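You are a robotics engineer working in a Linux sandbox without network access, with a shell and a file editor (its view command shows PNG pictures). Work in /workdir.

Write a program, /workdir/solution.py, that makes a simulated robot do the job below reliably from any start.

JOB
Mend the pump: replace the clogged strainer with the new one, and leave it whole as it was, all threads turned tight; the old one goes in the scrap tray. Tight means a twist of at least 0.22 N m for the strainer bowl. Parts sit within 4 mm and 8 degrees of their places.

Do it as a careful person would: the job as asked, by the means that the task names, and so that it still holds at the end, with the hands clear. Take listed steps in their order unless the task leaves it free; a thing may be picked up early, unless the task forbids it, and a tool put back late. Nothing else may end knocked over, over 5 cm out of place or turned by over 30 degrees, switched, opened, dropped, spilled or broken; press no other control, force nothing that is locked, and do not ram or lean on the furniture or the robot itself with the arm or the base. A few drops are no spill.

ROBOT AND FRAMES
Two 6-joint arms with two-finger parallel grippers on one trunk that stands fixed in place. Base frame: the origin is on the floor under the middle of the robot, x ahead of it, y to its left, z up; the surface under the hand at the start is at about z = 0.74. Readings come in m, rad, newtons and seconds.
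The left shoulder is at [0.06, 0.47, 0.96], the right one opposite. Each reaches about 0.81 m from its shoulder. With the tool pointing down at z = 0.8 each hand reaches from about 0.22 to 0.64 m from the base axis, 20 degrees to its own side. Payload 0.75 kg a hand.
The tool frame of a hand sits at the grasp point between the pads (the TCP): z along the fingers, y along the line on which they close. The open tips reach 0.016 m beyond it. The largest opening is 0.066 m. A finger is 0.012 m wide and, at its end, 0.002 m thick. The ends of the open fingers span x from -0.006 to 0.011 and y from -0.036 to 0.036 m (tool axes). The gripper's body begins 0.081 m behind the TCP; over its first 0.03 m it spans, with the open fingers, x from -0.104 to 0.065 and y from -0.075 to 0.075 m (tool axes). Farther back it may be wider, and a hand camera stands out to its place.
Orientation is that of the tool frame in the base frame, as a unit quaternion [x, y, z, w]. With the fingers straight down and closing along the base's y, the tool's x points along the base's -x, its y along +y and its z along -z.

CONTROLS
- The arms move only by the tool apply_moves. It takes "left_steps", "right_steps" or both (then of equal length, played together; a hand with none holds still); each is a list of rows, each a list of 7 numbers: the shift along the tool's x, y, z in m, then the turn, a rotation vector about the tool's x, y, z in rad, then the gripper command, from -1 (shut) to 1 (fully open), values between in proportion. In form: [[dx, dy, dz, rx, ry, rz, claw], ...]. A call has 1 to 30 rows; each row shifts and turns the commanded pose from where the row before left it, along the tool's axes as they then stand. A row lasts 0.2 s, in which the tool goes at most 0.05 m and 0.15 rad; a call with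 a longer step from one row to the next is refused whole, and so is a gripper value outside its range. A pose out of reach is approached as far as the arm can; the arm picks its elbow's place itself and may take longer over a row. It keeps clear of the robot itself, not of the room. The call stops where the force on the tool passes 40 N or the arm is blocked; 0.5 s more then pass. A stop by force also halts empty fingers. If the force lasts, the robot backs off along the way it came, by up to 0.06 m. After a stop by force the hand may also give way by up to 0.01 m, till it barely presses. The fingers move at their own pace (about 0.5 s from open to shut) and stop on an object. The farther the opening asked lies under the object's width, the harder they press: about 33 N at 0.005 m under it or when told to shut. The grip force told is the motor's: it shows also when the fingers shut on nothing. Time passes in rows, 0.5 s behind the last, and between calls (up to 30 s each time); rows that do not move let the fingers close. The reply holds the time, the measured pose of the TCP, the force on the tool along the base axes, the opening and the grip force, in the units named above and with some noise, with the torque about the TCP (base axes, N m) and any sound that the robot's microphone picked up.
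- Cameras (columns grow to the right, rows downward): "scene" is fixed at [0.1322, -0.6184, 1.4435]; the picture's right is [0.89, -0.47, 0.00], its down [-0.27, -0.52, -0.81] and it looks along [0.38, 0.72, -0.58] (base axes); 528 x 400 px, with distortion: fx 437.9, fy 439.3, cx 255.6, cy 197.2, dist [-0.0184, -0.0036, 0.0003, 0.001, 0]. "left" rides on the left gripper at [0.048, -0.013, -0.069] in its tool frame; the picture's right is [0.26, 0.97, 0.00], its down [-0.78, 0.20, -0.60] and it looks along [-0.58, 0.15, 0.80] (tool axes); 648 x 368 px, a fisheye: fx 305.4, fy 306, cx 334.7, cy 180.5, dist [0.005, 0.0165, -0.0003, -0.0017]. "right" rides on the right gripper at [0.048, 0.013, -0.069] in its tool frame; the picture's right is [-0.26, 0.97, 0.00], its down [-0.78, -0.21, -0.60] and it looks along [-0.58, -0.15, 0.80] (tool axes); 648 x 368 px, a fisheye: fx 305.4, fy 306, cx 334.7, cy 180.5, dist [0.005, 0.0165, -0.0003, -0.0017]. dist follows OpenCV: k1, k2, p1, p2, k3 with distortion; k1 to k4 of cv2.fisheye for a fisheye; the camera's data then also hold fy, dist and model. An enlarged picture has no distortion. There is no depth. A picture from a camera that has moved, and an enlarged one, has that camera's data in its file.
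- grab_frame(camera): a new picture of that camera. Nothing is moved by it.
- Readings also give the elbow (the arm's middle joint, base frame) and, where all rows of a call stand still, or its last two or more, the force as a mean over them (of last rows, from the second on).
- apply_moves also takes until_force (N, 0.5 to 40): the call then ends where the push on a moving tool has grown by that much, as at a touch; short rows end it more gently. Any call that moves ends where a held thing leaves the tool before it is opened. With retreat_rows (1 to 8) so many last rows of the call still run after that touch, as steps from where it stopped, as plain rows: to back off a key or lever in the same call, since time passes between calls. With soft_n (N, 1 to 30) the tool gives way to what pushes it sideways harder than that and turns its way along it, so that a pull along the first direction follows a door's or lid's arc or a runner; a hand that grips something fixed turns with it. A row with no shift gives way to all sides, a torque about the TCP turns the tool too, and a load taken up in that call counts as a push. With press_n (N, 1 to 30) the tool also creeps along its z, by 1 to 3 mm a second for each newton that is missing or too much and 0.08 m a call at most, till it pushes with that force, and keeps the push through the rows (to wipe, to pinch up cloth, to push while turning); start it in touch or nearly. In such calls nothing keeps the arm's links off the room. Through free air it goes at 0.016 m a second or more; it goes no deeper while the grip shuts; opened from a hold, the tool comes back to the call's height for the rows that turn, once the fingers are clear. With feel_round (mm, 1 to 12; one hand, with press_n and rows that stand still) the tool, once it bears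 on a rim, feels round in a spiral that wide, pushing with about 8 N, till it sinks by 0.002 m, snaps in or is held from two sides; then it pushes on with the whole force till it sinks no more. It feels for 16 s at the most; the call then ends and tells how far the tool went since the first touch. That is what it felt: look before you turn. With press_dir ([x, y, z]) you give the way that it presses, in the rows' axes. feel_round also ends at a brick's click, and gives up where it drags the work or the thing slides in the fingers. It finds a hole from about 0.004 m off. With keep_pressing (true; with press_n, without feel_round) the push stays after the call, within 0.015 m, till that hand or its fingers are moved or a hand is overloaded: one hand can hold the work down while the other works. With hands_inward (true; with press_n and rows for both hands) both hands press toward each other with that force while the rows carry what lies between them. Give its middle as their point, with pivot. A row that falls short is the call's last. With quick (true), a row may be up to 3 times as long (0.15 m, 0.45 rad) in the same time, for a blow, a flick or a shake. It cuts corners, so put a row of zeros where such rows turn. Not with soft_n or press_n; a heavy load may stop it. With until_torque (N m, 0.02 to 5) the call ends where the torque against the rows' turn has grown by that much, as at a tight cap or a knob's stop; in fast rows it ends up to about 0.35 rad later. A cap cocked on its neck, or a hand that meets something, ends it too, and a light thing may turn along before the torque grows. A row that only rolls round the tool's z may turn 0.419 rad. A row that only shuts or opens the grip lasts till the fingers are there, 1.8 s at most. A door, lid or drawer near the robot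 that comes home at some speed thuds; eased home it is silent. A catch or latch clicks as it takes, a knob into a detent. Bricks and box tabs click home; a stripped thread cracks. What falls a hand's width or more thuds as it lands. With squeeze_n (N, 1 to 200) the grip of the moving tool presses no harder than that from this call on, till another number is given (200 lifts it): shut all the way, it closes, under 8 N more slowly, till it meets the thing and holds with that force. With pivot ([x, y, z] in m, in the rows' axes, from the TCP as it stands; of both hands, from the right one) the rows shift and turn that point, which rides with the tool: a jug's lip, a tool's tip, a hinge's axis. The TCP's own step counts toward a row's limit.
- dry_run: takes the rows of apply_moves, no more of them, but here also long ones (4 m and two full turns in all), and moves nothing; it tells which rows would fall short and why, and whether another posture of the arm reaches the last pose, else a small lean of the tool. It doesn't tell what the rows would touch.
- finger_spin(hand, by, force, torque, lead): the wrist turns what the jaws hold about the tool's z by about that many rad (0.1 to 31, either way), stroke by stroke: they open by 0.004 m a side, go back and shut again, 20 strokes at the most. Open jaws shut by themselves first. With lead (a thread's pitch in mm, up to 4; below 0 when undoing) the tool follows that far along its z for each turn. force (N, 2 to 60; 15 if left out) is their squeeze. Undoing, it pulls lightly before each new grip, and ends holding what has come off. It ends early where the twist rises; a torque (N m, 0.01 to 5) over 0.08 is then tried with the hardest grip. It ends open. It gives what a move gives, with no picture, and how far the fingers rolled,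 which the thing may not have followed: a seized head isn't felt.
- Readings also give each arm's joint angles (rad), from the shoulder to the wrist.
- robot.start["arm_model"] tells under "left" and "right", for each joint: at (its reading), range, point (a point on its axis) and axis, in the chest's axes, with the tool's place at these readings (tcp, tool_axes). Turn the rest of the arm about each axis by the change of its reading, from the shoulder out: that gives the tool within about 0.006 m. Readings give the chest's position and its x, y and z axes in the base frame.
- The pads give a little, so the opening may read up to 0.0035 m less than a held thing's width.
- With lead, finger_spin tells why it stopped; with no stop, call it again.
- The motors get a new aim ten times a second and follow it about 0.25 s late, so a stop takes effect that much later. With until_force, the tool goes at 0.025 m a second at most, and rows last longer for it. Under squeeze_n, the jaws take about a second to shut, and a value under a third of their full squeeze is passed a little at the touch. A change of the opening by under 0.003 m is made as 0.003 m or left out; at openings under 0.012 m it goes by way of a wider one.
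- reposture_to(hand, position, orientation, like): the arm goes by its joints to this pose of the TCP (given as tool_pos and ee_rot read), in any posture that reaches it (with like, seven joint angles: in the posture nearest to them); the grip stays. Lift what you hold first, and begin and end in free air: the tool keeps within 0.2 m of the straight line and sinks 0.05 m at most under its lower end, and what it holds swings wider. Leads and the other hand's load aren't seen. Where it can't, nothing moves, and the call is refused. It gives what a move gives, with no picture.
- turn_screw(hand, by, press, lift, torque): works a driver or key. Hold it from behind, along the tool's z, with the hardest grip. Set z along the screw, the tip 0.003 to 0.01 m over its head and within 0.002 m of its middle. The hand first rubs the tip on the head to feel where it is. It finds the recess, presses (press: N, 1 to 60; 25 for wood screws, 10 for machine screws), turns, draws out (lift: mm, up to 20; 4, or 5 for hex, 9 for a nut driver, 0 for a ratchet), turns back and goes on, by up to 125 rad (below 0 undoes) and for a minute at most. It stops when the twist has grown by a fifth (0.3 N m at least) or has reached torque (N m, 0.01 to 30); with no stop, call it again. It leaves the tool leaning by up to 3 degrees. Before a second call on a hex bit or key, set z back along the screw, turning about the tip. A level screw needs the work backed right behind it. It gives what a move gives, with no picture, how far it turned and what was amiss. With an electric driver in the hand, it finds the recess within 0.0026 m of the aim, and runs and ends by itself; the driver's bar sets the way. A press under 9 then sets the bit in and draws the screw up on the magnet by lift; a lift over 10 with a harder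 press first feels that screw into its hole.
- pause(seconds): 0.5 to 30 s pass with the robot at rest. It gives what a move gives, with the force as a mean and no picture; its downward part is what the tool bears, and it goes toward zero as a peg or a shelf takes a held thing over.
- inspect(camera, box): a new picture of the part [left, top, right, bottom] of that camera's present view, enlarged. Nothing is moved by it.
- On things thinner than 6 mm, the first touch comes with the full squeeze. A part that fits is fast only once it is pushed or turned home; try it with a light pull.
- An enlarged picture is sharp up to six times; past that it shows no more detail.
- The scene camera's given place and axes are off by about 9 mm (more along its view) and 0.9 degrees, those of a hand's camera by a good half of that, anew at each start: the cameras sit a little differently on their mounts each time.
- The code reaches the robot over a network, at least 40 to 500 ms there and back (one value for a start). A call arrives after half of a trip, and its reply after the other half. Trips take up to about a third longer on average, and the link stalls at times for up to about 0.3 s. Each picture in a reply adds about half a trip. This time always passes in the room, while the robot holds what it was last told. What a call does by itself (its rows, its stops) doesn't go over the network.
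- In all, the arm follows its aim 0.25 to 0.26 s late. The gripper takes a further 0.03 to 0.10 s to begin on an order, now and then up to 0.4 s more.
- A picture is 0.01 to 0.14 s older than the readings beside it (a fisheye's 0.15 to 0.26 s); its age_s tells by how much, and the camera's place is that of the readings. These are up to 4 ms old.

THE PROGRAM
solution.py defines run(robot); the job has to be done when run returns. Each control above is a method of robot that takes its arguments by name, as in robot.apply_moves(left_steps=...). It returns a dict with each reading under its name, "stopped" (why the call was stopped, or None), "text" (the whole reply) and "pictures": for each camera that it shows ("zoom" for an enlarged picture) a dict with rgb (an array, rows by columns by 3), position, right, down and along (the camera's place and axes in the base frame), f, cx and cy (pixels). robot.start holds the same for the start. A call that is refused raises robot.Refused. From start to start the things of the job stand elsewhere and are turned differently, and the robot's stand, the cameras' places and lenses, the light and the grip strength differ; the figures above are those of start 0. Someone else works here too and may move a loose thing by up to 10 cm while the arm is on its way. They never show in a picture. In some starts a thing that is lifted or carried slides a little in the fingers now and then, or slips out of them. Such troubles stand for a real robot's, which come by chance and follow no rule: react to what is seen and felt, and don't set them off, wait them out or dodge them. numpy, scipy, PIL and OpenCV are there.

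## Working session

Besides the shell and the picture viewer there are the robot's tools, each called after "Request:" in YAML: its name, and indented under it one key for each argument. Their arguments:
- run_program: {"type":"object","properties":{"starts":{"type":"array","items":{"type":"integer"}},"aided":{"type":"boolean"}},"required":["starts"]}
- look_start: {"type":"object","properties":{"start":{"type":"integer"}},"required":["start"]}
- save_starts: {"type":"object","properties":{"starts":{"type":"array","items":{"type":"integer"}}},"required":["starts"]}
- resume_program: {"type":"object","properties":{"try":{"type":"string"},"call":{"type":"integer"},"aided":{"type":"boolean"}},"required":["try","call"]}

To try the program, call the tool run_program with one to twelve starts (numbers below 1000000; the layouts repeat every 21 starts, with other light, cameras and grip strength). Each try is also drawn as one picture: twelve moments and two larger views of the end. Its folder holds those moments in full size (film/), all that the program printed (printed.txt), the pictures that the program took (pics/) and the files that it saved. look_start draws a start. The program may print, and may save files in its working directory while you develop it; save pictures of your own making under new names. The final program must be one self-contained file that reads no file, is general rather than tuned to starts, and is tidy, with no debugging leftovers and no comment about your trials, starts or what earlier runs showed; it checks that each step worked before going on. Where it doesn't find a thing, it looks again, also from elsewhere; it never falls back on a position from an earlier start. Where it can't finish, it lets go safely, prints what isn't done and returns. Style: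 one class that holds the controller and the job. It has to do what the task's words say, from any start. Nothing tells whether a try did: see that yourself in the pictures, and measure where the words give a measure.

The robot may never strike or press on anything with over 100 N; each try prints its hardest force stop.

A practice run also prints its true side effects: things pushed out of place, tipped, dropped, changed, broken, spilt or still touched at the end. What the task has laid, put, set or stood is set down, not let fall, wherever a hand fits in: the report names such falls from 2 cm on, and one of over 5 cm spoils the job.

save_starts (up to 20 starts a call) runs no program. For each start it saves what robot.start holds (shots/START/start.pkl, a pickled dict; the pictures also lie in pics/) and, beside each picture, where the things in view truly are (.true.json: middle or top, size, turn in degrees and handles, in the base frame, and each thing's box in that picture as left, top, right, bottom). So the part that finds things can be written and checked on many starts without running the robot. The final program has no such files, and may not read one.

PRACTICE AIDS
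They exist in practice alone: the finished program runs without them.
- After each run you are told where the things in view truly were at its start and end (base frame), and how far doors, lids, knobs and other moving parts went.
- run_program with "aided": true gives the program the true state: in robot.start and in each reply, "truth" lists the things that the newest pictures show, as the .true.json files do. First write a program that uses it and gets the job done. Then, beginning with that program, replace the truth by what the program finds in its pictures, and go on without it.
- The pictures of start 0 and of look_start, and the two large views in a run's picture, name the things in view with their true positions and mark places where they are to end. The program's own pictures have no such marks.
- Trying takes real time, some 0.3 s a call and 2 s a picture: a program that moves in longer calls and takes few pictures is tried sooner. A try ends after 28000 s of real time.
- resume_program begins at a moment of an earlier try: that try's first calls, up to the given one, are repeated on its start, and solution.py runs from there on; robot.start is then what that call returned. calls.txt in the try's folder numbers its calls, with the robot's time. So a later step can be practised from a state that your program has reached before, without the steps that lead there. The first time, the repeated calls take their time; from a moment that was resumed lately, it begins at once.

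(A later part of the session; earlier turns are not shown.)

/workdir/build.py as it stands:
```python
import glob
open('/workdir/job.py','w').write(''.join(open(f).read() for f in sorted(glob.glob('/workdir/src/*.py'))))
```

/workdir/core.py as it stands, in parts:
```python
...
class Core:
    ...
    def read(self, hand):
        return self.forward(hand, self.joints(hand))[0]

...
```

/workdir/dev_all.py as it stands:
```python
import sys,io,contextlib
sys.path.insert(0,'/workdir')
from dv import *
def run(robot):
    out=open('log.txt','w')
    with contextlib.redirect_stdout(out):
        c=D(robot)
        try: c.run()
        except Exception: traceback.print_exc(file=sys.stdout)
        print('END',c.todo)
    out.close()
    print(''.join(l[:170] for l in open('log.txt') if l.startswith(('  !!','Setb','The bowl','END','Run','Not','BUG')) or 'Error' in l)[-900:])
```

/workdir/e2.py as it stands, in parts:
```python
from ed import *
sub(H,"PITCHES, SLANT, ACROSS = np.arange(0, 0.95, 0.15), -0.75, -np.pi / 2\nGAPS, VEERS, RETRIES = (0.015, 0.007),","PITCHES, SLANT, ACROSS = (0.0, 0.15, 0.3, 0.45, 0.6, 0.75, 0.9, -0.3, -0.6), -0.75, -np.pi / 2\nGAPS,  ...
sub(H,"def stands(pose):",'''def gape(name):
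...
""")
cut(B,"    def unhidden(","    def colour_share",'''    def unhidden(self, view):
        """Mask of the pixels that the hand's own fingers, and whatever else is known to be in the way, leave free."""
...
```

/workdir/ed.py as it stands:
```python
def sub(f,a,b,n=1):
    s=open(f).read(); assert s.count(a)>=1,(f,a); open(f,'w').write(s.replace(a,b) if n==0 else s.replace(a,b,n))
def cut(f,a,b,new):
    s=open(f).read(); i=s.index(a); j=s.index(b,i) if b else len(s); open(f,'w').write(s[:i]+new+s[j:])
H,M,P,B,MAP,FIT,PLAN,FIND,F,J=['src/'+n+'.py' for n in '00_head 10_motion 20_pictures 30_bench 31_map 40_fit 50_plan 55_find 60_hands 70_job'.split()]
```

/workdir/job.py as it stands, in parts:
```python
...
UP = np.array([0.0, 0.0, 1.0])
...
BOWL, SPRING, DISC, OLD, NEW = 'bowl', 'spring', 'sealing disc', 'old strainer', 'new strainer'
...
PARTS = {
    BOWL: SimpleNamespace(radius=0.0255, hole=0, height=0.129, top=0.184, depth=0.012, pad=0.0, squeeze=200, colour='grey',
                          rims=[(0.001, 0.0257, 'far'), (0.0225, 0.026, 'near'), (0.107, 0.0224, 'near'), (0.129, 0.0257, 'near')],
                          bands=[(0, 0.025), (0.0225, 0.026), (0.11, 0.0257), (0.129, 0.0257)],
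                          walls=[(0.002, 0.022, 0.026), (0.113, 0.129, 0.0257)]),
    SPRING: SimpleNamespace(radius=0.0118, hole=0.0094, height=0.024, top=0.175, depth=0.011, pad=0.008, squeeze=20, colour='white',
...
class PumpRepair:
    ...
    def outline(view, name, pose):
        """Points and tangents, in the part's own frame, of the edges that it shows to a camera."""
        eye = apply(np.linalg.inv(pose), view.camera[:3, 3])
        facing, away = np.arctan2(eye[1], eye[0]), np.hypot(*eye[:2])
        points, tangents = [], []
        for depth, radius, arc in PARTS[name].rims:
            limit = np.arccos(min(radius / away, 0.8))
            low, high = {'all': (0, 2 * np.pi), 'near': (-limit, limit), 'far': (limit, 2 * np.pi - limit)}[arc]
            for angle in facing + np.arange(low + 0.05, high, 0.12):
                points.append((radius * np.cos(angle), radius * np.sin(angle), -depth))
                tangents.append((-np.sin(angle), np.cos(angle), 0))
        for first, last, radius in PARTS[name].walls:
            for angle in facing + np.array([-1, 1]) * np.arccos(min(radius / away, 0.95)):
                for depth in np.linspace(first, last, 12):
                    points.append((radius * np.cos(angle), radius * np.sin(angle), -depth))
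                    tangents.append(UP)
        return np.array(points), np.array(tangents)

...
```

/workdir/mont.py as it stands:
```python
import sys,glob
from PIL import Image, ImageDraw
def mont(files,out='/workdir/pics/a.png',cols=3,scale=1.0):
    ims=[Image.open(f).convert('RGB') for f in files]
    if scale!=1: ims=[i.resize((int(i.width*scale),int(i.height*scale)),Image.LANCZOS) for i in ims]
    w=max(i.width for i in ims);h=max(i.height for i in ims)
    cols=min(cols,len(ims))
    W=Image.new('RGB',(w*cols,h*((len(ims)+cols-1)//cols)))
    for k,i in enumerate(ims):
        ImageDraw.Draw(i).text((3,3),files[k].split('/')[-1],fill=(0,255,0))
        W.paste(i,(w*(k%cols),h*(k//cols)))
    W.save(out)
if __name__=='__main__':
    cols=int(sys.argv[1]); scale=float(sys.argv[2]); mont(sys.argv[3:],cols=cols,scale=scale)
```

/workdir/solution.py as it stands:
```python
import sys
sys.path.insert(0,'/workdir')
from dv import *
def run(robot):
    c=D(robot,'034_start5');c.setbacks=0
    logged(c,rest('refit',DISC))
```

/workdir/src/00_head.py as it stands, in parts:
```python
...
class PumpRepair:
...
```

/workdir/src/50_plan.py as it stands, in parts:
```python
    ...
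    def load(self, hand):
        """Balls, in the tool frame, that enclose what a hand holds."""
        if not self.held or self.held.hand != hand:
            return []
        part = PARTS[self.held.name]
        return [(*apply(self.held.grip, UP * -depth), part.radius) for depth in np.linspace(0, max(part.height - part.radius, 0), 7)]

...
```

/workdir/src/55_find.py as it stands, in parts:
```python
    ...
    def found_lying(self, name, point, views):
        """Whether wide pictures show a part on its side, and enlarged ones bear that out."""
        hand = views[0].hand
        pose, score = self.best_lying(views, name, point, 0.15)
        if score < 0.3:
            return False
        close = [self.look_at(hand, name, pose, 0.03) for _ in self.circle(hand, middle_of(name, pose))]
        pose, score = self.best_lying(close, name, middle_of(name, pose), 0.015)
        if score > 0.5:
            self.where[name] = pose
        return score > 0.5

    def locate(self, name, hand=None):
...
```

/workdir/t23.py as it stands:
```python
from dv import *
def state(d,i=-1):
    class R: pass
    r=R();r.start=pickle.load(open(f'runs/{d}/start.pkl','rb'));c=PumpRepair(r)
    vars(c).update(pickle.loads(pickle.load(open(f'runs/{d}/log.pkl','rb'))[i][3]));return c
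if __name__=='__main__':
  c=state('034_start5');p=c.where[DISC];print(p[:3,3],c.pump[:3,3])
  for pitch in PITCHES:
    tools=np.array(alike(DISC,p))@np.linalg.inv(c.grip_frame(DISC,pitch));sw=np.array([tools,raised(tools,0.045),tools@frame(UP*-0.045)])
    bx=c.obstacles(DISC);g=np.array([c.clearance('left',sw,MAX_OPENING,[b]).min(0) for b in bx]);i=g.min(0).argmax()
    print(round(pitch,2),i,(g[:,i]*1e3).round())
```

Request:
resume_program:
  try: "034_start5"
  call: 433
  aided: true

```text
start 5: the program ran to its end; ended at 1249 s after 30 calls; force stops 0; side effects: none; picture: runs/035_start5/film.png
truly, at the start (base frame, m): new strainer middle [0.422, 0.062, 0.775], turned -151.0 degrees; sealing disc middle [0.42, 0.2, 0.885], turned -90.0 degrees; strainer bowl middle [0.42, 0.2, 0.86], turned -90.0 degrees; clogged strainer middle [0.42, 0.2, 0.844], turned -90.0 degrees; scrap top [0.397, -0.146, 0.744], turned -100.0 degrees; scrap tray middle [0.397, -0.146, 0.755], turned -100.0 degrees; paint feed pump middle [0.497, 0.315, 0.835], turned -90.0 degrees
truly, at the end (base frame, m): new strainer middle [0.421, 0.2, 0.844], turned 98.0 degrees; sealing disc middle [0.357, 0.23, 0.746], turned -131.0 degrees; spring middle [0.362, 0.483, 0.752], turned 15.0 degrees; strainer bowl middle [0.37, 0.34, 0.766], turned 98.0 degrees; clogged strainer middle [0.396, -0.152, 0.779], turned -132.0 degrees; scrap top [0.397, -0.146, 0.744], turned -100.0 degrees; paint feed pump middle [0.497, 0.315, 0.835], turned -90.0 degrees
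resume 1196.3 1196.5 locate sealing disc left
Setback: neither hand can reach the sealing disc.
Setback: neither hand can reach the sealing disc.
Setback: neither hand can reach the sealing disc.
Setback: neither hand can reach the sealing disc.
Setback: neither hand can reach the sealing disc.
Setback: neither hand can reach the sealing disc.
Setback: neither hand can reach the sealing disc.
Not done: refit (sealing disc), refit (spring), refit (bowl), tighten (bowl), check scrap (old strainer).
```

```bash
cd /workdir && python3 - <<'E'
s=open('e2.py').read();i=s.index('cut(B,')
exec("from ed import *\n"+s[i:].replace('"    def colour_share"','None'))
E
python3 build.py && python3 t23.py | head -5 && tail -14 src/30_bench.py | head -5
```

```text
[0.35 0.23 0.75] [0.41 0.2  0.74]
0.0 19 [37. -2. 31. 37. 37. 37. -3. 37. 37. 37. 37. 37. 37. 23.]
0.15 2 [37. -1. 37. 33. 37. 37. -2. 37. 37. 37. 37. 37. 37. 30.]
0.3 29 [36. -1. 16. 36. 36. 36. -2. 36. 36. 36. 36. 36. 36. 13.]
0.45 30 [34.  5. 24. 34. 34. 34.  4. 34. 34. 34. 34. 34. 34. 16.]
            cv2.circle(free, self.project(view, centre).clip(-9000, 9000).astype(int).tolist(), int(size), 0, -1)
        return self.sample(view, cv2.GaussianBlur(view.rgb, (0, 0), 0.7), points), self.sample(view, free, points) > 0.99

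    def unhidden(self, view):
        """Mask of the pixels that the hand's own fingers, and whatever else is known to be in the way, leave free."""
```

Request:
resume_program:
  try: "034_start5"
  call: 433
  aided: true

```text
start 5: the program ran to its end; ended at 2139 s after 367 calls; force stops 0; side effects: none; picture: runs/036_start5/film.png
truly, at the start (base frame, m): new strainer middle [0.422, 0.062, 0.775], turned -151.0 degrees; sealing disc middle [0.42, 0.2, 0.885], turned -90.0 degrees; strainer bowl middle [0.42, 0.2, 0.86], turned -90.0 degrees; clogged strainer middle [0.42, 0.2, 0.844], turned -90.0 degrees; scrap top [0.397, -0.146, 0.744], turned -100.0 degrees; scrap tray middle [0.397, -0.146, 0.755], turned -100.0 degrees; paint feed pump middle [0.497, 0.315, 0.835], turned -90.0 degrees
truly, at the end (base frame, m): new strainer middle [0.421, 0.2, 0.844], turned 98.0 degrees; sealing disc middle [0.421, 0.2, 0.885], turned -140.0 degrees; spring middle [0.42, 0.2, 0.903], turned 127.0 degrees; strainer bowl middle [0.42, 0.2, 0.86], turned 60.0 degrees; clogged strainer middle [0.396, -0.152, 0.779], turned -132.0 degrees; scrap top [0.397, -0.146, 0.744], turned -100.0 degrees; paint feed pump middle [0.497, 0.315, 0.835], turned -90.0 degrees
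resume 1196.3 1196.5 locate sealing disc left
Setback: the sealing disc is not where it should be.
Setback: the bowl is not where it should be.
The bowl is tight with 0.44 N m and stands 0.5 mm over its seat.
The pump is mended and the old strainer is in the scrap tray.
```

```bash
cd /workdir && d=$(ls -d runs/*_start5 | tail -1); cut -c1-150 $d/log.txt | head -70
```

```text
[433] t=1196 refit sealing disc
[433] t=1196 locate sealing disc left
    top sealing disc [350. 231. 752.] 0.83 n=1
[436] t=1203 pick sealing disc left 0.45
    fit#0 sealing disc q=0.15 c=0.05 d=[ 11.3 -11.4   3.2] [-0.  0.] true[ 89.5 -42.2   3.2] tilt 180
Setback: the sealing disc is not where it should be.
[440] t=1217 recover 
[442] t=1221 locate sealing disc
    top sealing disc [269. 271. 752.] 0.85 n=2
[449] t=1238 refit sealing disc
[449] t=1238 locate sealing disc left
    top sealing disc [269. 270. 752.] 0.81 n=1
[452] t=1246 pick sealing disc left -0.3
    fit#1 sealing disc q=0.99 c=0.97 d=[0.4 1.  1.4] [-0. -0.] true[-7.1  2.   1.4] tilt 180
[462] t=1268 put [0.288, 0.264, 0.752] bench
    fit#2 sealing disc q=1.00 c=0.96 d=[-0.7  0.6 -0.3] [-0.3 -0. ] true[-6.5  1.9  1. ] tilt 179
    fit#3 sealing disc q=1.00 c=0.97 d=[ 2.2 -1.8  0.2] [-0. -0.] true[-6.5  1.6  1.3] tilt 180
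[473] t=1284 locate sealing disc left
    top sealing disc [290.46 261.65 752.  ] 0.83 n=1
[477] t=1294 pick sealing disc left 0.0
    fit#4 sealing disc q=0.99 c=0.97 d=[-0.6  0.2  1.5] [-0.  0.] true[-6.7  1.2  1.5] tilt 180
[484] t=1311 slide_on sealing disc
    fit#5 sealing disc q=1.00 c=0.56 d=[-0.1  0.7 -0.5] [-0.2  0. ] true[-6.6  1.   1.6] tilt 180
    fit#6 sealing disc q=0.98 c=0.64 d=[ 0.   0.7 -0.1] [0. 0.] true[-7.1  0.9  1.6] tilt 180
    fit#7 sealing disc q=1.00 c=0.85 d=[0.9 0.5 0.3] [-0.  0.] true[-7.1  0.7  1.5] tilt 180
[499] t=1338 refit spring
[499] t=1338 locate spring left
    top spring [321. 610. 764.] 0.34 n=1
    top spring [334. 365. 764.] 0.35 n=2
    top spring [334. 365. 764.] 0.34 n=3
    lying spring 0.39 [311.  372.  751.8] head 102 ([0.362, 0.483, 0.752], 15.0, 90)
    lying spring 0.29 [322.  374.  751.8] head 100 ([0.362, 0.483, 0.752], 15.0, 90)
    top spring [195. 610. 764.] 0.39 n=1
    top spring [347. 358. 764.] 0.37 n=2
    top spring [347. 357. 764.] 0.40 n=3
    lying spring 0.42 [350.  481.  751.8] head -0 ([0.362, 0.483, 0.752], 15.0, 90)
    lying spring 0.52 [356.  485.  751.8] head 105 ([0.362, 0.483, 0.752], 15.0, 90)
[539] t=1453 pick spring left -0.75
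    fit#8 spring q=0.76 c=0.34 d=[ 0.9 -1.9 -6.2] [ 0. -3.] true[ -9.3   7.1 -16.3] tilt 90
[547] t=1480 put [0.384, 0.456, 0.764] bench
    fit#9 spring q=0.87 c=0.52 d=[-0.2  0.3  2.5] [-0.2  0. ] true[-7.3  2.1 -1.5] tilt 1
      move err [-3.08 -0.76 -2.85] F=[4.1, 1.5, -4.2]
    fit#10 spring q=0.88 c=0.55 d=[ 0.8  1.9 -0.7] [0. 0.] true[-6.9  1.8  0.5] tilt 0
[559] t=1504 locate spring left
    top spring [382.07 454.84 764.  ] 0.81 n=1
[563] t=1517 pick spring left 0.0
    fit#11 spring q=0.78 c=0.53 d=[ 1.2 -0.2 -2.3] [-0. -0.] true[-6.2  0.8 -2.3] tilt 0
[571] t=1536 slide_on spring
    fit#12 spring q=0.88 c=0.61 d=[-2.5  0.2  3.2] [-1.6  0. ] true[-7.6  1.3  2.3] tilt 1
    fit#13 spring q=0.92 c=0.49 d=[-0.3  0.3  0.3] [-1. -0.] true[-7.7  0.7  2.2] tilt 1
    fit#14 spring q=0.73 c=0.54 d=[0.1 0.3 1.6] [0. 0.] true[-6.9  1.1  2.8] tilt 0
[587] t=1569 refit bowl
[587] t=1569 locate bowl left
    top bowl [367. 364. 869.] 0.25 n=1
    top bowl [395. 224. 869.] 0.35 n=2
    top bowl [431. 250. 869.] 0.37 n=3
    lying bowl 0.80 [362.  361.  765.5] head -176 ([0.368, 0.36, 0.766], 95.0, 90)
    lying bowl 0.79 [362.  361.  765.5] head -176 ([0.368, 0.36, 0.766], 95.0, 90)
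[605] t=1635 pick bowl left -1.5707963267948966
    fit#15 bowl q=0.63 c=0.56 d=[ 2.  -0.2  0.7] [ 0.1 -0.3] true[-71.   -4.3 -35.5] tilt 90
[615] t=1660 put [0.368, 0.393, 0.766] bench
    fit#16 bowl q=0.80 c=0.38 d=[-0.1  0.6  0.8] [0.1 0. ] true[ -8.5  66.1 -35. ] tilt 90
    fit#17 bowl q=0.62 c=0.34 d=[ 3.8  1.5 -2. ] [-1.8 -0.1] true[ -7.6  63.2 -44.1] tilt 90
    fit#18 bowl q=0.41 c=0.40 d=[ 4.1  0.4 -4.5] [ 0.1 -0. ] true[ -8.7  60.1 -38.8] tilt 90
    fit#19 bowl q=0.42 c=0.29 d=[-3.3  1.1  0.2] [ 4.7 -0.2] true[ -8.   64.8 -45.2] tilt 90
    fit#20 bowl q=0.74 c=0.30 d=[ 1.4 -3.1  0. ] [ 0.  -0.5] true[ -8.1  65.5 -34.9] tilt 90
[627] t=1682 locate bowl left
    top bowl [434.55 413.04 869.  ] 0.23 n=1
    top bowl [378.55 207.04 869.  ] 0.37 n=2
    top bowl [419.55 248.04 869.  ] 0.37 n=3
```

```bash
cd /workdir && cut -c1-150 runs/036_start5/log.txt | sed -n 71,125p;  python3 mont.py 7 0.7 runs/036_start5/fit{08,09,15,16,20,21,22}.jpg
```

```text
    lying bowl 0.76 [366.55 327.04 765.5 ] head 91 ([0.373, 0.327, 0.766], 1.0, 90)
    lying bowl 0.75 [367.55 327.04 765.5 ] head 90 ([0.373, 0.327, 0.766], 1.0, 90)
[646] t=1750 pick bowl left -0.75
    fit#21 bowl q=0.65 c=0.89 d=[ 1.1 -2.5  0. ] [ 0.1 -0.1] true[ -7.9  64.6 -36.4] tilt 90
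[658] t=1782 put [0.384, 0.328, 0.869] bench
    fit#22 bowl q=0.36 c=0.97 d=[ 0.6  0.1 -0.7] [ 0.2 -0. ] true[-7.3  2.2  0.6] tilt 0
    fit#23 bowl q=0.15 c=0.97 d=[-3.5  0.5  3.2] [ 0.8 -0. ] true[-7.  -1.9 -8.6] tilt 0
    fit#24 bowl q=0.30 c=0.97 d=[1.8 0.8 5.8] [-0.5 -0. ] true[-8.4  4.3 -0.4] tilt 0
    fit#25 bowl q=0.76 c=0.96 d=[ 0.3 -0.2  8.3] [-2.9  0.2] true[-6.6  0.2  2.5] tilt 0
      move err [ 2.31 -1.54  5.77] F=[1.3, -1.1, 8.0]
      move err [ 2.19 -1.79  6.59] F=[1.7, -0.7, 7.7]
    fit#26 bowl q=0.17 c=0.88 d=[-13.1  -3.4   1.4] [0. 0.] true[-9.4 19.6  2.6] tilt 0
Setback: the bowl is not where it should be.
[672] t=1817 recover 
[674] t=1820 locate bowl
    top bowl [393. 297. 869.] 0.77 n=2
[681] t=1841 refit bowl
[681] t=1841 locate bowl left
    top bowl [393. 296. 869.] 0.79 n=1
[684] t=1846 pick bowl left 0.0
    fit#27 bowl q=0.84 c=0.97 d=[-0.   1.8  1.3] [0. 0.] true[-7.4  1.1  1.3] tilt 0
[693] t=1867 slide_on bowl
    fit#28 bowl q=0.78 c=0.97 d=[-0.3  0.5  0.5] [ 0.6 -0. ] true[-7.3  1.1  2.5] tilt 0
    fit#29 bowl q=0.56 c=0.97 d=[2.7 1.6 4. ] [ 1.5 -0.1] true[-4.4  0.1 -7. ] tilt 0
    fit#30 bowl q=0.38 c=0.97 d=[-0.1  0.1  8.1] [-5.6  0.1] true[-6.2 -0.4  2.9] tilt 0
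    fit#31 bowl q=0.41 c=0.93 d=[-2.7 -0.5  4. ] [-4.1 -0. ] true[-10.5   2.1  -1.7] tilt 0
    fit#32 bowl q=0.87 c=0.97 d=[ 0.4 -0.1 -0.1] [0.5 0.3] true[-7.6  0.6  2.1] tilt 0
    fit#33 bowl q=0.94 c=0.97 d=[ 0.7 -0.2  0.1] [-0. -0.] true[-7.8  0.7  1.4] tilt 0
[722] t=1927 tighten bowl
    fit#34 bowl q=0.88 c=0.97 d=[0.  0.  0.9] [-0.  0.] true[-7.1  0.9  2.1] tilt 0
    tw 0.08/0 0.09/1 0.10/1 -0.02/1 0.00/1 0.01/1 0.04/1 0.04/-0 0.09/-0 0.03/0 0.02/-0 0.02/-0 0.06/-0 0.07/-0 -0.03/-0 0.10/-0 -0.04/0 0.01/-0 0.04/
    fit#35 bowl q=0.93 c=0.97 d=[ 0.8 -0.3  0.5] [-0.  -0.1] true[-7.9  0.7  1.7] tilt 0
The bowl is tight with 0.44 N m and stands 0.5 mm over its seat.
[785] t=2089 check_scrap old strainer
[785] t=2089 locate_tray 
[795] t=2122 locate old strainer
    top old strainer [ 400.84 -151.15  810.  ] 0.87 n=1
[798] t=2128 scrap old strainer
The pump is mended and the old strainer is in the scrap tray.
```

View /workdir/pics/a.png

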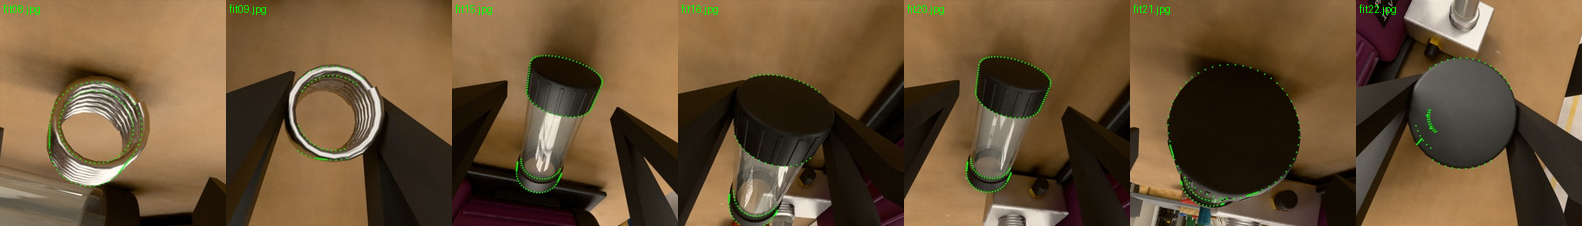

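```bash
cd /workdir && python3 - <<'E'
from ed import *
cut(FIT,"        points, tangents = [], []\n","        return np.array(points)","""        points, tangents = [], []
        limit = np.arccos(min(PARTS[name].radius / away, 1))
        for depth, radius, arc in PARTS[name].rims:
            low, high = {'all': (0, 2 * np.pi), 'near': (-limit, limit), 'far': (limit, 2 * np.pi - limit)}[arc]
            for angle in facing + np.arange(low + 0.05, high, 0.12):
                points.append((radius * np.cos(angle), radius * np.sin(angle), -depth))
                tangents.append((-np.sin(angle), np.cos(angle), 0))
        for (first, last, radius), angle in product(PARTS[name].walls * bool(limit > 0.5), (facing - limit, facing + limit)):
            for depth in np.linspace(first, last, 12):
                points.append((radius * np.cos(angle), radius * np.sin(angle), -depth))
                tangents.append(UP)
""")
E
python3 build.py; cat > t24.py <<'E'
from dv import *
import glob,time
def loadlie(f):
    vs,name,point,reach,r,truth,st=pickle.load(open(f,'rb'))
    for v in vs: v.rgb=cv2.imdecode(v.rgb,1)
    c=PumpRepair.__new__(PumpRepair);vars(c).update(st);return c,vs,name,point,reach,r,truth
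if __name__=='__main__':
  ims=[]
  for f in sorted(glob.glob('runs/036_start5/lie*.pkl')):
    c,vs,name,point,reach,r,truth=loadlie(f)
    if name!=SPRING: continue
    print(f,r[1],reach)
    if reach<0.1: ims+=[cv2.resize(v.rgb[...,::-1],(260,260),interpolation=cv2.INTER_AREA) for v in vs]
  cv2.imwrite('pics/a.png',np.hstack(ims))
E
python3 t24.py
```

```text
runs/036_start5/lie509.pkl 0.3935276178023557 0.15
runs/036_start5/lie518.pkl 0.28972955448016885 0.015
runs/036_start5/lie529.pkl 0.4164810449962042 0.15
runs/036_start5/lie539.pkl 0.5173776095667512 0.015
```

View /workdir/pics/a.png

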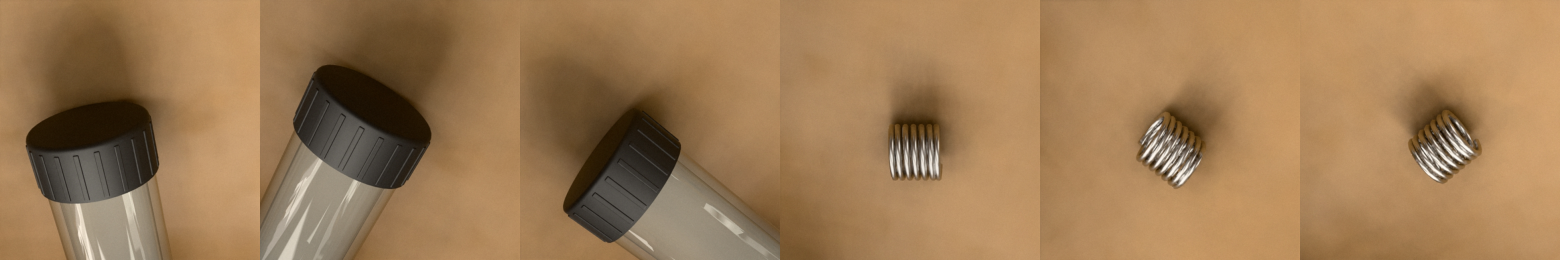

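```bash
cd /workdir && python3 - <<'E'
from ed import *
sub(FIND,"""        if score > 0.5:
            self.where[name] = pose
        return score > 0.5
""","""        if score > 0.42:
            self.where[name] = pose
        return score > 0.42
""")
E
python3 build.py; cp dev_all.py solution.py
```

```text
(no output)
```

Request:
run_program:
  starts: [15,16,17,18,19,6,1]
  aided: true

```text
start 15: the program ran to its end; ended at 1397 s after 559 calls; force stops 0; side effects: none; picture: runs/037_start15/film.png
truly, at the start (base frame, m): new strainer middle [0.573, -0.126, 0.775], turned -29.0 degrees; sealing disc middle [0.47, 0.15, 0.885], turned -90.0 degrees; strainer bowl middle [0.47, 0.15, 0.86], turned -90.0 degrees; clogged strainer middle [0.47, 0.15, 0.844], turned -90.0 degrees; scrap top [0.378, -0.168, 0.744], turned -55.0 degrees; scrap tray middle [0.378, -0.168, 0.755], turned -55.0 degrees; paint feed pump middle [0.547, 0.265, 0.835], turned -90.0 degrees
truly, at the end (base frame, m): new strainer middle [0.47, 0.149, 0.844], turned 12.0 degrees; sealing disc middle [0.47, 0.149, 0.885], turned -95.0 degrees; strainer bowl middle [0.47, 0.15, 0.86], turned -50.0 degrees; clogged strainer middle [0.376, -0.166, 0.779], turned -131.0 degrees; scrap top [0.378, -0.168, 0.744], turned -55.0 degrees
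Setback: the spring is not where it should be.
Setback: the bowl did not go home on the rod.
The bowl is tight with 0.45 N m and stands -0.5 mm over its seat.
END []

start 16: the program ran to its end; ended at 1207 s after 473 calls; force stops 0; side effects: none; picture: runs/037_start16/film.png
truly, at the start (base frame, m): new strainer middle [0.54, 0.097, 0.775], turned -144.0 degrees; sealing disc middle [0.42, 0.2, 0.885], turned -90.0 degrees; strainer bowl middle [0.42, 0.2, 0.86], turned -90.0 degrees; clogged strainer middle [0.42, 0.2, 0.844], turned -90.0 degrees; scrap top [0.338, -0.158, 0.744], turned -111.0 degrees; paint feed pump middle [0.497, 0.315, 0.835], turned -90.0 degrees; scrap tray middle [0.338, -0.158, 0.755], turned -111.0 degrees
truly, at the end (base frame, m): new strainer middle [0.421, 0.199, 0.844], turned 121.0 degrees; sealing disc middle [0.42, 0.199, 0.885], turned -89.0 degrees; spring middle [0.421, 0.199, 0.903], turned -83.0 degrees; strainer bowl middle [0.42, 0.2, 0.86], turned -24.0 degrees; clogged strainer middle [0.336, -0.152, 0.779], turned -122.0 degrees; scrap top [0.338, -0.158, 0.744], turned -111.0 degrees; paint feed pump middle [0.497, 0.315, 0.835], turned -90.0 degrees
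The bowl is tight with 0.57 N m and stands -0.2 mm over its seat.
END []

start 17: the program ran to its end; ended at 1140 s after 484 calls; force stops 0; side effects: none; picture: runs/037_start17/film.png
truly, at the start (base frame, m): new strainer middle [0.477, 0.028, 0.775], turned 127.0 degrees; sealing disc middle [0.438, 0.156, 0.885], turned -45.0 degrees; strainer bowl middle [0.438, 0.156, 0.86], turned -45.0 degrees; clogged strainer middle [0.438, 0.156, 0.844], turned -45.0 degrees; scrap top [0.625, -0.144, 0.744], turned -75.0 degrees; paint feed pump middle [0.412, 0.291, 0.835], turned -45.0 degrees
truly, at the end (base frame, m): new strainer middle [0.438, 0.155, 0.844], turned 138.0 degrees; sealing disc middle [0.438, 0.156, 0.885], turned -29.0 degrees; strainer bowl middle [0.438, 0.156, 0.86], turned -11.0 degrees; clogged strainer middle [0.622, -0.16, 0.779], turned -84.0 degrees; scrap top [0.625, -0.144, 0.744], turned -75.0 degrees; paint feed pump middle [0.411, 0.291, 0.835], turned -45.0 degrees
The bowl is tight with 0.43 N m and stands -0.1 mm over its seat.
END []

start 18: the program ran to its end; ended at 1367 s after 493 calls; force stops 0; side effects: none; picture: runs/037_start18/film.png
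truly, at the start (base frame, m): new strainer middle [0.495, 0.013, 0.775], turned 131.0 degrees; sealing disc middle [0.47, 0.15, 0.885], turned -90.0 degrees; strainer bowl middle [0.47, 0.15, 0.86], turned -90.0 degrees; clogged strainer middle [0.47, 0.15, 0.844], turned -90.0 degrees; scrap top [0.522, -0.173, 0.744], turned -85.0 degrees; scrap tray middle [0.522, -0.173, 0.755], turned -85.0 degrees; paint feed pump middle [0.547, 0.265, 0.835], turned -90.0 degrees
truly, at the end (base frame, m): new strainer middle [0.47, 0.15, 0.844], turned 95.0 degrees; sealing disc middle [0.469, 0.15, 0.885], turned -86.0 degrees; strainer bowl middle [0.47, 0.15, 0.86], turned -25.0 degrees; clogged strainer middle [0.518, -0.158, 0.779], turned -140.0 degrees; scrap top [0.522, -0.173, 0.744], turned -85.0 degrees
The bowl is tight with 0.49 N m and stands 0.1 mm over its seat.
END []

start 19: the program ran to its end; ended at 1162 s after 459 calls; force stops 0; side effects: none; picture: runs/037_start19/film.png
truly, at the start (base frame, m): new strainer middle [0.332, 0.069, 0.775], turned 169.0 degrees; sealing disc middle [0.42, 0.1, 0.885], turned -90.0 degrees; spring middle [0.42, 0.1, 0.903], turned -90.0 degrees; strainer bowl middle [0.42, 0.1, 0.86], turned -90.0 degrees; clogged strainer middle [0.42, 0.1, 0.844], turned -90.0 degrees; scrap top [0.498, -0.266, 0.744], turned -87.0 degrees; paint feed pump middle [0.497, 0.215, 0.835], turned -90.0 degrees; scrap tray middle [0.498, -0.266, 0.755], turned -87.0 degrees
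truly, at the end (base frame, m): new strainer middle [0.42, 0.1, 0.844], turned 151.0 degrees; sealing disc middle [0.42, 0.101, 0.885], turned -81.0 degrees; spring middle [0.42, 0.1, 0.903], turned -89.0 degrees; strainer bowl middle [0.42, 0.1, 0.86], turned -27.0 degrees; clogged strainer middle [0.498, -0.272, 0.779], turned -144.0 degrees; scrap top [0.498, -0.266, 0.744], turned -87.0 degrees
The bowl is tight with 0.49 N m and stands 0.7 mm over its seat.
END []

start 6: the program ran to its end; ended at 1307 s after 491 calls; force stops 0; side effects: none; picture: runs/037_start6/film.png
truly, at the start (base frame, m): new strainer middle [0.487, -0.075, 0.775], turned -166.0 degrees; sealing disc middle [0.37, 0.15, 0.885], turned -90.0 degrees; strainer bowl middle [0.37, 0.15, 0.86], turned -90.0 degrees; clogged strainer middle [0.37, 0.15, 0.844], turned -90.0 degrees; scrap top [0.451, -0.206, 0.744], turned -71.0 degrees; paint feed pump middle [0.447, 0.265, 0.835], turned -90.0 degrees; scrap tray middle [0.451, -0.206, 0.755], turned -71.0 degrees; pump leaflet middle [0.639, -0.115, 0.873], turned -90.0 degrees
truly, at the end (base frame, m): new strainer middle [0.369, 0.15, 0.844], turned 35.0 degrees; sealing disc middle [0.369, 0.15, 0.885], turned 25.0 degrees; strainer bowl middle [0.37, 0.15, 0.86], turned -52.0 degrees; clogged strainer middle [0.455, -0.215, 0.779], turned -134.0 degrees; scrap top [0.451, -0.206, 0.744], turned -71.0 degrees; paint feed pump middle [0.447, 0.265, 0.835], turned -90.0 degrees
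The bowl is tight with 0.44 N m and stands 0.3 mm over its seat.
END []

start 1: the program ran to its end; ended at 1096 s after 376 calls; force stops 0; side effects: none; picture: runs/037_start1/film.png
truly, at the start (base frame, m): new strainer middle [0.355, -0.013, 0.775], turned -108.0 degrees; sealing disc middle [0.42, 0.2, 0.885], turned -90.0 degrees; strainer bowl middle [0.42, 0.2, 0.86], turned -90.0 degrees; clogged strainer middle [0.42, 0.2, 0.844], turned -90.0 degrees; scrap top [0.369, -0.157, 0.744], turned -69.0 degrees; scrap tray middle [0.369, -0.157, 0.755], turned -69.0 degrees; paint feed pump middle [0.497, 0.315, 0.835], turned -90.0 degrees
truly, at the end (base frame, m): new strainer middle [0.355, -0.013, 0.775], turned -108.0 degrees; sealing disc middle [0.306, 0.247, 0.746], turned -131.0 degrees; spring middle [0.367, 0.44, 0.752], turned 2.0 degrees; strainer bowl middle [0.383, 0.329, 0.804], turned -19.0 degrees; clogged strainer middle [0.294, -0.013, 0.755], turned -164.0 degrees; scrap top [0.369, -0.157, 0.744], turned -69.0 degrees; paint feed pump middle [0.497, 0.315, 0.835], turned -90.0 degrees
  !! call 229 t=662.9 apply_moves stopped in row 9 (right hand): the held thing left the tool; the commanded pose is now the measured one
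Setback: the old strainer slipped out of the fingers.
Setback: neither hand can reach the old strainer.
Setback: neither hand can reach the old strainer.
Setback: neither hand can reach the old strainer.
Setback: neither hand can reach the old strainer.
Setback: neither hand can reach the old strainer.
Setback: neither hand can reach the old strainer.
Not done: scrap (old strainer), refit (new strainer), refit (sealing disc), refit (spring), refit (bowl), tighten (bowl), check scrap (old strainer).
END [('scrap', 'old strainer'), ('refit', 'new strainer'), ('refit', 'sealing disc'), ('refit', 'spring'), ('refit', 'bowl'), ('tighten', 'bowl'), ('check_scrap', 'old st
```

```bash
cd /workdir && ls && wc -l src/*.py && cat dv.py && cat t23.py && cat ed.py
```

```text
__pycache__
box.py
build.py
cal3.pkl
cal4.pkl
core.py
data.py
dev.py
dev_all.py
dev_drop.py
devc.py
dims.py
dv.py
e1.py
e2.py
ed.py
fr.py
fr2.py
fr3.py
job.py
kin.py
mont.py
off.py
ortho.py
pics
plot.py
runs
sc.py
sfm.py
shots
sm.sh
solution.py
src
src_bak1
start0
t1.py
t10.py
t11.py
t12.py
t13.py
t14.py
t15.py
t16.py
t17.py
t18.py
t19.py
t2.py
t20.py
t21.py
t22.py
t23.py
t24.py
t3.py
t4.py
t5.py
t6.py
t7.py
t8.py
t9.py
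viz.py
which
  160 src/00_head.py
  139 src/10_motion.py
  127 src/20_pictures.py
   45 src/30_bench.py
   92 src/31_map.py
   87 src/40_fit.py
   51 src/41_lying.py
  154 src/50_plan.py
  120 src/55_find.py
  222 src/60_hands.py
  144 src/70_job.py
 1341 total
import sys,pickle,copy,time,traceback
sys.path.insert(0,'/workdir')
import job
from job import *
np.set_printoptions(precision=2,suppress=True,linewidth=200)
TRUE={BOWL:'strainer bowl',DISC:'sealing disc',OLD:'clogged strainer',NEW:'new strainer',SPRING:'spring'}
class Spy:
    def __init__(s,robot,start=None):
        s.r=robot;s.start=start or robot.start;s.n=0;s.truth={};s.Refused=robot.Refused;s.t=0
    def __getattr__(s,k):
        def f(**a):
            s.n+=1
            r=getattr(s.r,k)(**a);s.t=r.get('time_s',s.t)
            for t in r.get('truth',[]): s.truth[t['name']]=t
            txt=[l for l in r['text'].split('\n') if any(w in l.lower() for w in('sound','heard','stopp','left the','leaves','slip','short'))]
            if r.get('stopped') or txt: print(f'  !! call {s.n} t={s.t} {k}',' | '.join(txt)[:200] or r['stopped'][:200])
            return r
        return f
KEYS=['offsets','command','mount','camera','width','table','table_tint','bare','pump','tray','main','where','fitted','held','busy']
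class D(PumpRepair):
    verbose=True
    def __init__(c,robot,resume=None):
        now=robot.start;c.log=[];c.nf=0
        start=pickle.load(open(f'/workdir/runs/{resume}/start.pkl','rb')) if resume else now
        pickle.dump(dict(start),open('start.pkl','wb'))
        PumpRepair.__init__(c,Spy(robot,start))
        if resume:
            c.state.update(now)
            log=pickle.load(open(f'/workdir/runs/{resume}/log.pkl','rb'))
            e=min(reversed(log),key=lambda e:abs(e[0]-now['time_s']));print('resume',e[0],now['time_s'],e[2])
            c.robot.n=e[1]
            for k,v in pickle.loads(e[3]).items(): setattr(c,k,v)
            if not isinstance(c.rise,dict): c.rise={n:c.rise*(n==BOWL) for n in PARTS}
            c.log=[x for x in log if x[0]<=e[0]]
    def mark(c,tag):
        c.log.append((c.state['time_s'],c.robot.n,tag,pickle.dumps({k:v for k,v in vars(c).items() if k not in('robot','state','log','nf','views')})))
        pickle.dump(c.log,open('log.pkl','wb'))
        print(f'[{c.robot.n}] t={c.state["time_s"]:.0f} {tag}')
    def fit(c,view,name,pose,reach,spread):
        r=PumpRepair.fit(c,view,name,pose,reach,spread);f=r[0]
        l=np.linalg.inv(view.tool)@f;d=np.linalg.inv(pose)@f
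        t=c.robot.truth.get(TRUE[name]);ts=''
        if t: ts=f" true{((f[:3,3]-np.r_[t['centre'][:2],t['foot_top_z'][1]])*1e3).round(1)} tilt {t['tilt']}"
        print(f'    fit#{c.nf} {name} q={r[1]:.2f} c={r[2]:.2f} d={(d[:3,3]*1e3).round(1)} {np.degrees(d[:2,2]).round(1)}{ts}')
        im=view.rgb.copy()
        for p in c.trace(view,name,f)[1]:
            if np.abs(p).max()<5000: cv2.circle(im,tuple(np.round(p*16).astype(int)),28,(0,255,0),-1,cv2.LINE_AA,4)
        cv2.imwrite(f'fit{c.nf:02d}.jpg',cv2.resize(im[...,::-1],(324,324),interpolation=cv2.INTER_AREA))
        pickle.dump((c.pack(view),name,pose,reach,spread,r,t),open(f'fit{c.nf:02d}.pkl','wb'));c.nf+=1
        return r
    def pack(c,view):
        v=copy.copy(view);v.cache={};v.rgb=cv2.imencode('.jpg',view.rgb,[1,96,cv2.IMWRITE_JPEG_SAMPLING_FACTOR,cv2.IMWRITE_JPEG_SAMPLING_FACTOR_444])[1];return v
    def best_top(c,views,name,heights,grid=GRID):
        r=PumpRepair.best_top(c,views,name,heights,grid);print(f'    top {name} {r[0]*1e3} {r[1]:.2f} n={len(views)}')
        if len(views)<10: pickle.dump(([c.pack(v) for v in views],name,heights,grid[0,0],r,dict(c.robot.truth)),open(f'top{c.robot.n}.pkl','wb'))
        return r
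    def best_lying(c,views,name,point,reach):
        r=PumpRepair.best_lying(c,views,name,point,reach);t=c.robot.truth.get(TRUE[name])
        if r[0] is not None: print(f'    lying {name} {r[1]:.2f} {middle_of(name,r[0])*1e3} head {np.degrees(np.arctan2(r[0][1,2],r[0][0,2])):.0f}',t and (t['centre'],t['yaw'],t['tilt']))
        pickle.dump(([c.pack(v) for v in views],name,point,reach,r,dict(c.robot.truth),{k:v for k,v in vars(c).items() if k not in('robot','state','log','views')}),open(f'lie{c.robot.n}.pkl','wb'))
        return r
    def best_pump(c,views,image):
        r=PumpRepair.best_pump(c,views,image);print(f'    pump {r[0][:3,3]*1e3} {np.degrees(np.arctan2(r[0][1,0],r[0][0,0])):.0f} {r[1]:.2f}');return r
    def top_view(c,views):
        pickle.dump((dict(c.robot.start),[c.pack(v) for v in views],c.offsets,c.camera,c.mount,c.robot.truth),open('survey.pkl','wb'))
        return PumpRepair.top_view(c,views)
    def calibrate(c,hand,views):
        PumpRepair.calibrate(c,hand,views);print('  cal',hand,np.degrees(c.offsets[hand]),c.camera[hand][:3,3]*1e3,c.mount[hand][:3,3]*1e3)
    def st(c,tag,hand=None):
        h=hand or c.main;s=c.state
        print(f'    {tag} t={s["time_s"]:.1f} at {c.tool(h)[:3,3]*1e3} q6={c.joints(h)[5]:.3f} F={s[h+"_contact_force"]} T={s[h+"_wrist_torque"]} op={s[h+"_opening"]} {s[h+"_grasp_force"]}')
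    def move(c,hand,*goals,**k):
        r=PumpRepair.move(c,hand,*goals,**k)
        e=(c.tool(hand)[:3,3]-goals[-1][:3,3])*1e3
        if np.abs(e[:2]).max()>3 or abs(e[2])>5: print(f'      move err {e} F={c.state[hand+"_contact_force"]}')
        return r
    def turn_bowl(c,angle,lift):
        r=PumpRepair.turn_bowl(c,angle,lift);c.tw=getattr(c,'tw',[])+[f'{r:.2f}/{(c.tool(c.main)-c.on_cap(c.wound))[2,3]*1e3:.0f}'];return r
    def flush(c):
        print('    tw',' '.join(getattr(c,'tw',[])));c.tw=[]
    def unscrew(c):
        try: return PumpRepair.unscrew(c)
        finally: c.flush()
    def screw_down(c):
        try: return PumpRepair.screw_down(c)
        finally: c.flush()
def wrap(n):
    f=getattr(D,n)
    def g(c,*a,**k):
        c.mark(n+' '+' '.join(str(x) if not isinstance(x,np.ndarray) else str((x[:3,3] if x.ndim==2 else x).round(3).tolist()) for x in a if not isinstance(x,list)))
        return f(c,*a,**k)
    setattr(D,n,g)
for n in ['set_aside','scrap','refit','pick','put','slide_on','tighten','locate','locate_tray','recover','check_scrap']:
    if hasattr(D,n): wrap(n)
def guard(n):
    f=getattr(D,n)
    def g(c,*a):
        try: return f(c,*a)
        except RuntimeError: raise
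        except Exception: print('BUG');traceback.print_exc(file=sys.stdout);raise
    setattr(D,n,g)
for n in ['calibrate_arm','find_things','set_aside','scrap','refit','tighten','recover','check_scrap','go_home']: guard(n)
def logged(c,todo=None):
    import contextlib
    with open('log.txt','w') as out, contextlib.redirect_stdout(out):
        if todo: c.todo=todo
        c.run()
    print(''.join(l[:150] for l in open('log.txt') if l.startswith(('  !!','Setb','The','Not','BUG')) or 'Error' in l)[-1000:])
def rest(step,name):
    t=[('set_aside', BOWL), ('set_aside', SPRING), ('set_aside', DISC), ('scrap', OLD),('refit', NEW), ('refit', DISC), ('refit', SPRING), ('refit', BOWL), ('tighten', BOWL), ('check_scrap', OLD)]
    return t[t.index((step,name)):]
def scene(c,p,r=0.1,names=('strainer bowl','paint feed pump')):
    s=c.robot.start['pictures']['scene'];l=np.c_[s['right'],s['down'],s['along']].T@(np.array(p)-s['position'])
    u=l[:2]/l[2]*s['f']+[s['cx'],s['cy']];k=r/l[2]*s['f']
    c.robot.inspect(camera='scene',box=[int(x) for x in(max(0,u[0]-k),max(0,u[1]-k),u[0]+k,u[1]+k)])
    print('      ',[(n,t['centre'],t['yaw'],t['tilt']) for n in names for t in [c.robot.truth[n]]])
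from dv import *
def state(d,i=-1):
    class R: pass
    r=R();r.start=pickle.load(open(f'runs/{d}/start.pkl','rb'));c=PumpRepair(r)
    vars(c).update(pickle.loads(pickle.load(open(f'runs/{d}/log.pkl','rb'))[i][3]));return c
if __name__=='__main__':
  c=state('034_start5');p=c.where[DISC];print(p[:3,3],c.pump[:3,3])
  for pitch in PITCHES:
    tools=np.array(alike(DISC,p))@np.linalg.inv(c.grip_frame(DISC,pitch));sw=np.array([tools,raised(tools,0.045),tools@frame(UP*-0.045)])
    bx=c.obstacles(DISC);g=np.array([c.clearance('left',sw,MAX_OPENING,[b]).min(0) for b in bx]);i=g.min(0).argmax()
    print(round(pitch,2),i,(g[:,i]*1e3).round())
def sub(f,a,b,n=1):
    s=open(f).read(); assert s.count(a)>=1,(f,a); open(f,'w').write(s.replace(a,b) if n==0 else s.replace(a,b,n))
def cut(f,a,b,new):
    s=open(f).read(); i=s.index(a); j=s.index(b,i) if b else len(s); open(f,'w').write(s[:i]+new+s[j:])
H,M,P,B,MAP,FIT,PLAN,FIND,F,J=['src/'+n+'.py' for n in '00_head 10_motion 20_pictures 30_bench 31_map 40_fit 50_plan 55_find 60_hands 70_job'.split()]
```

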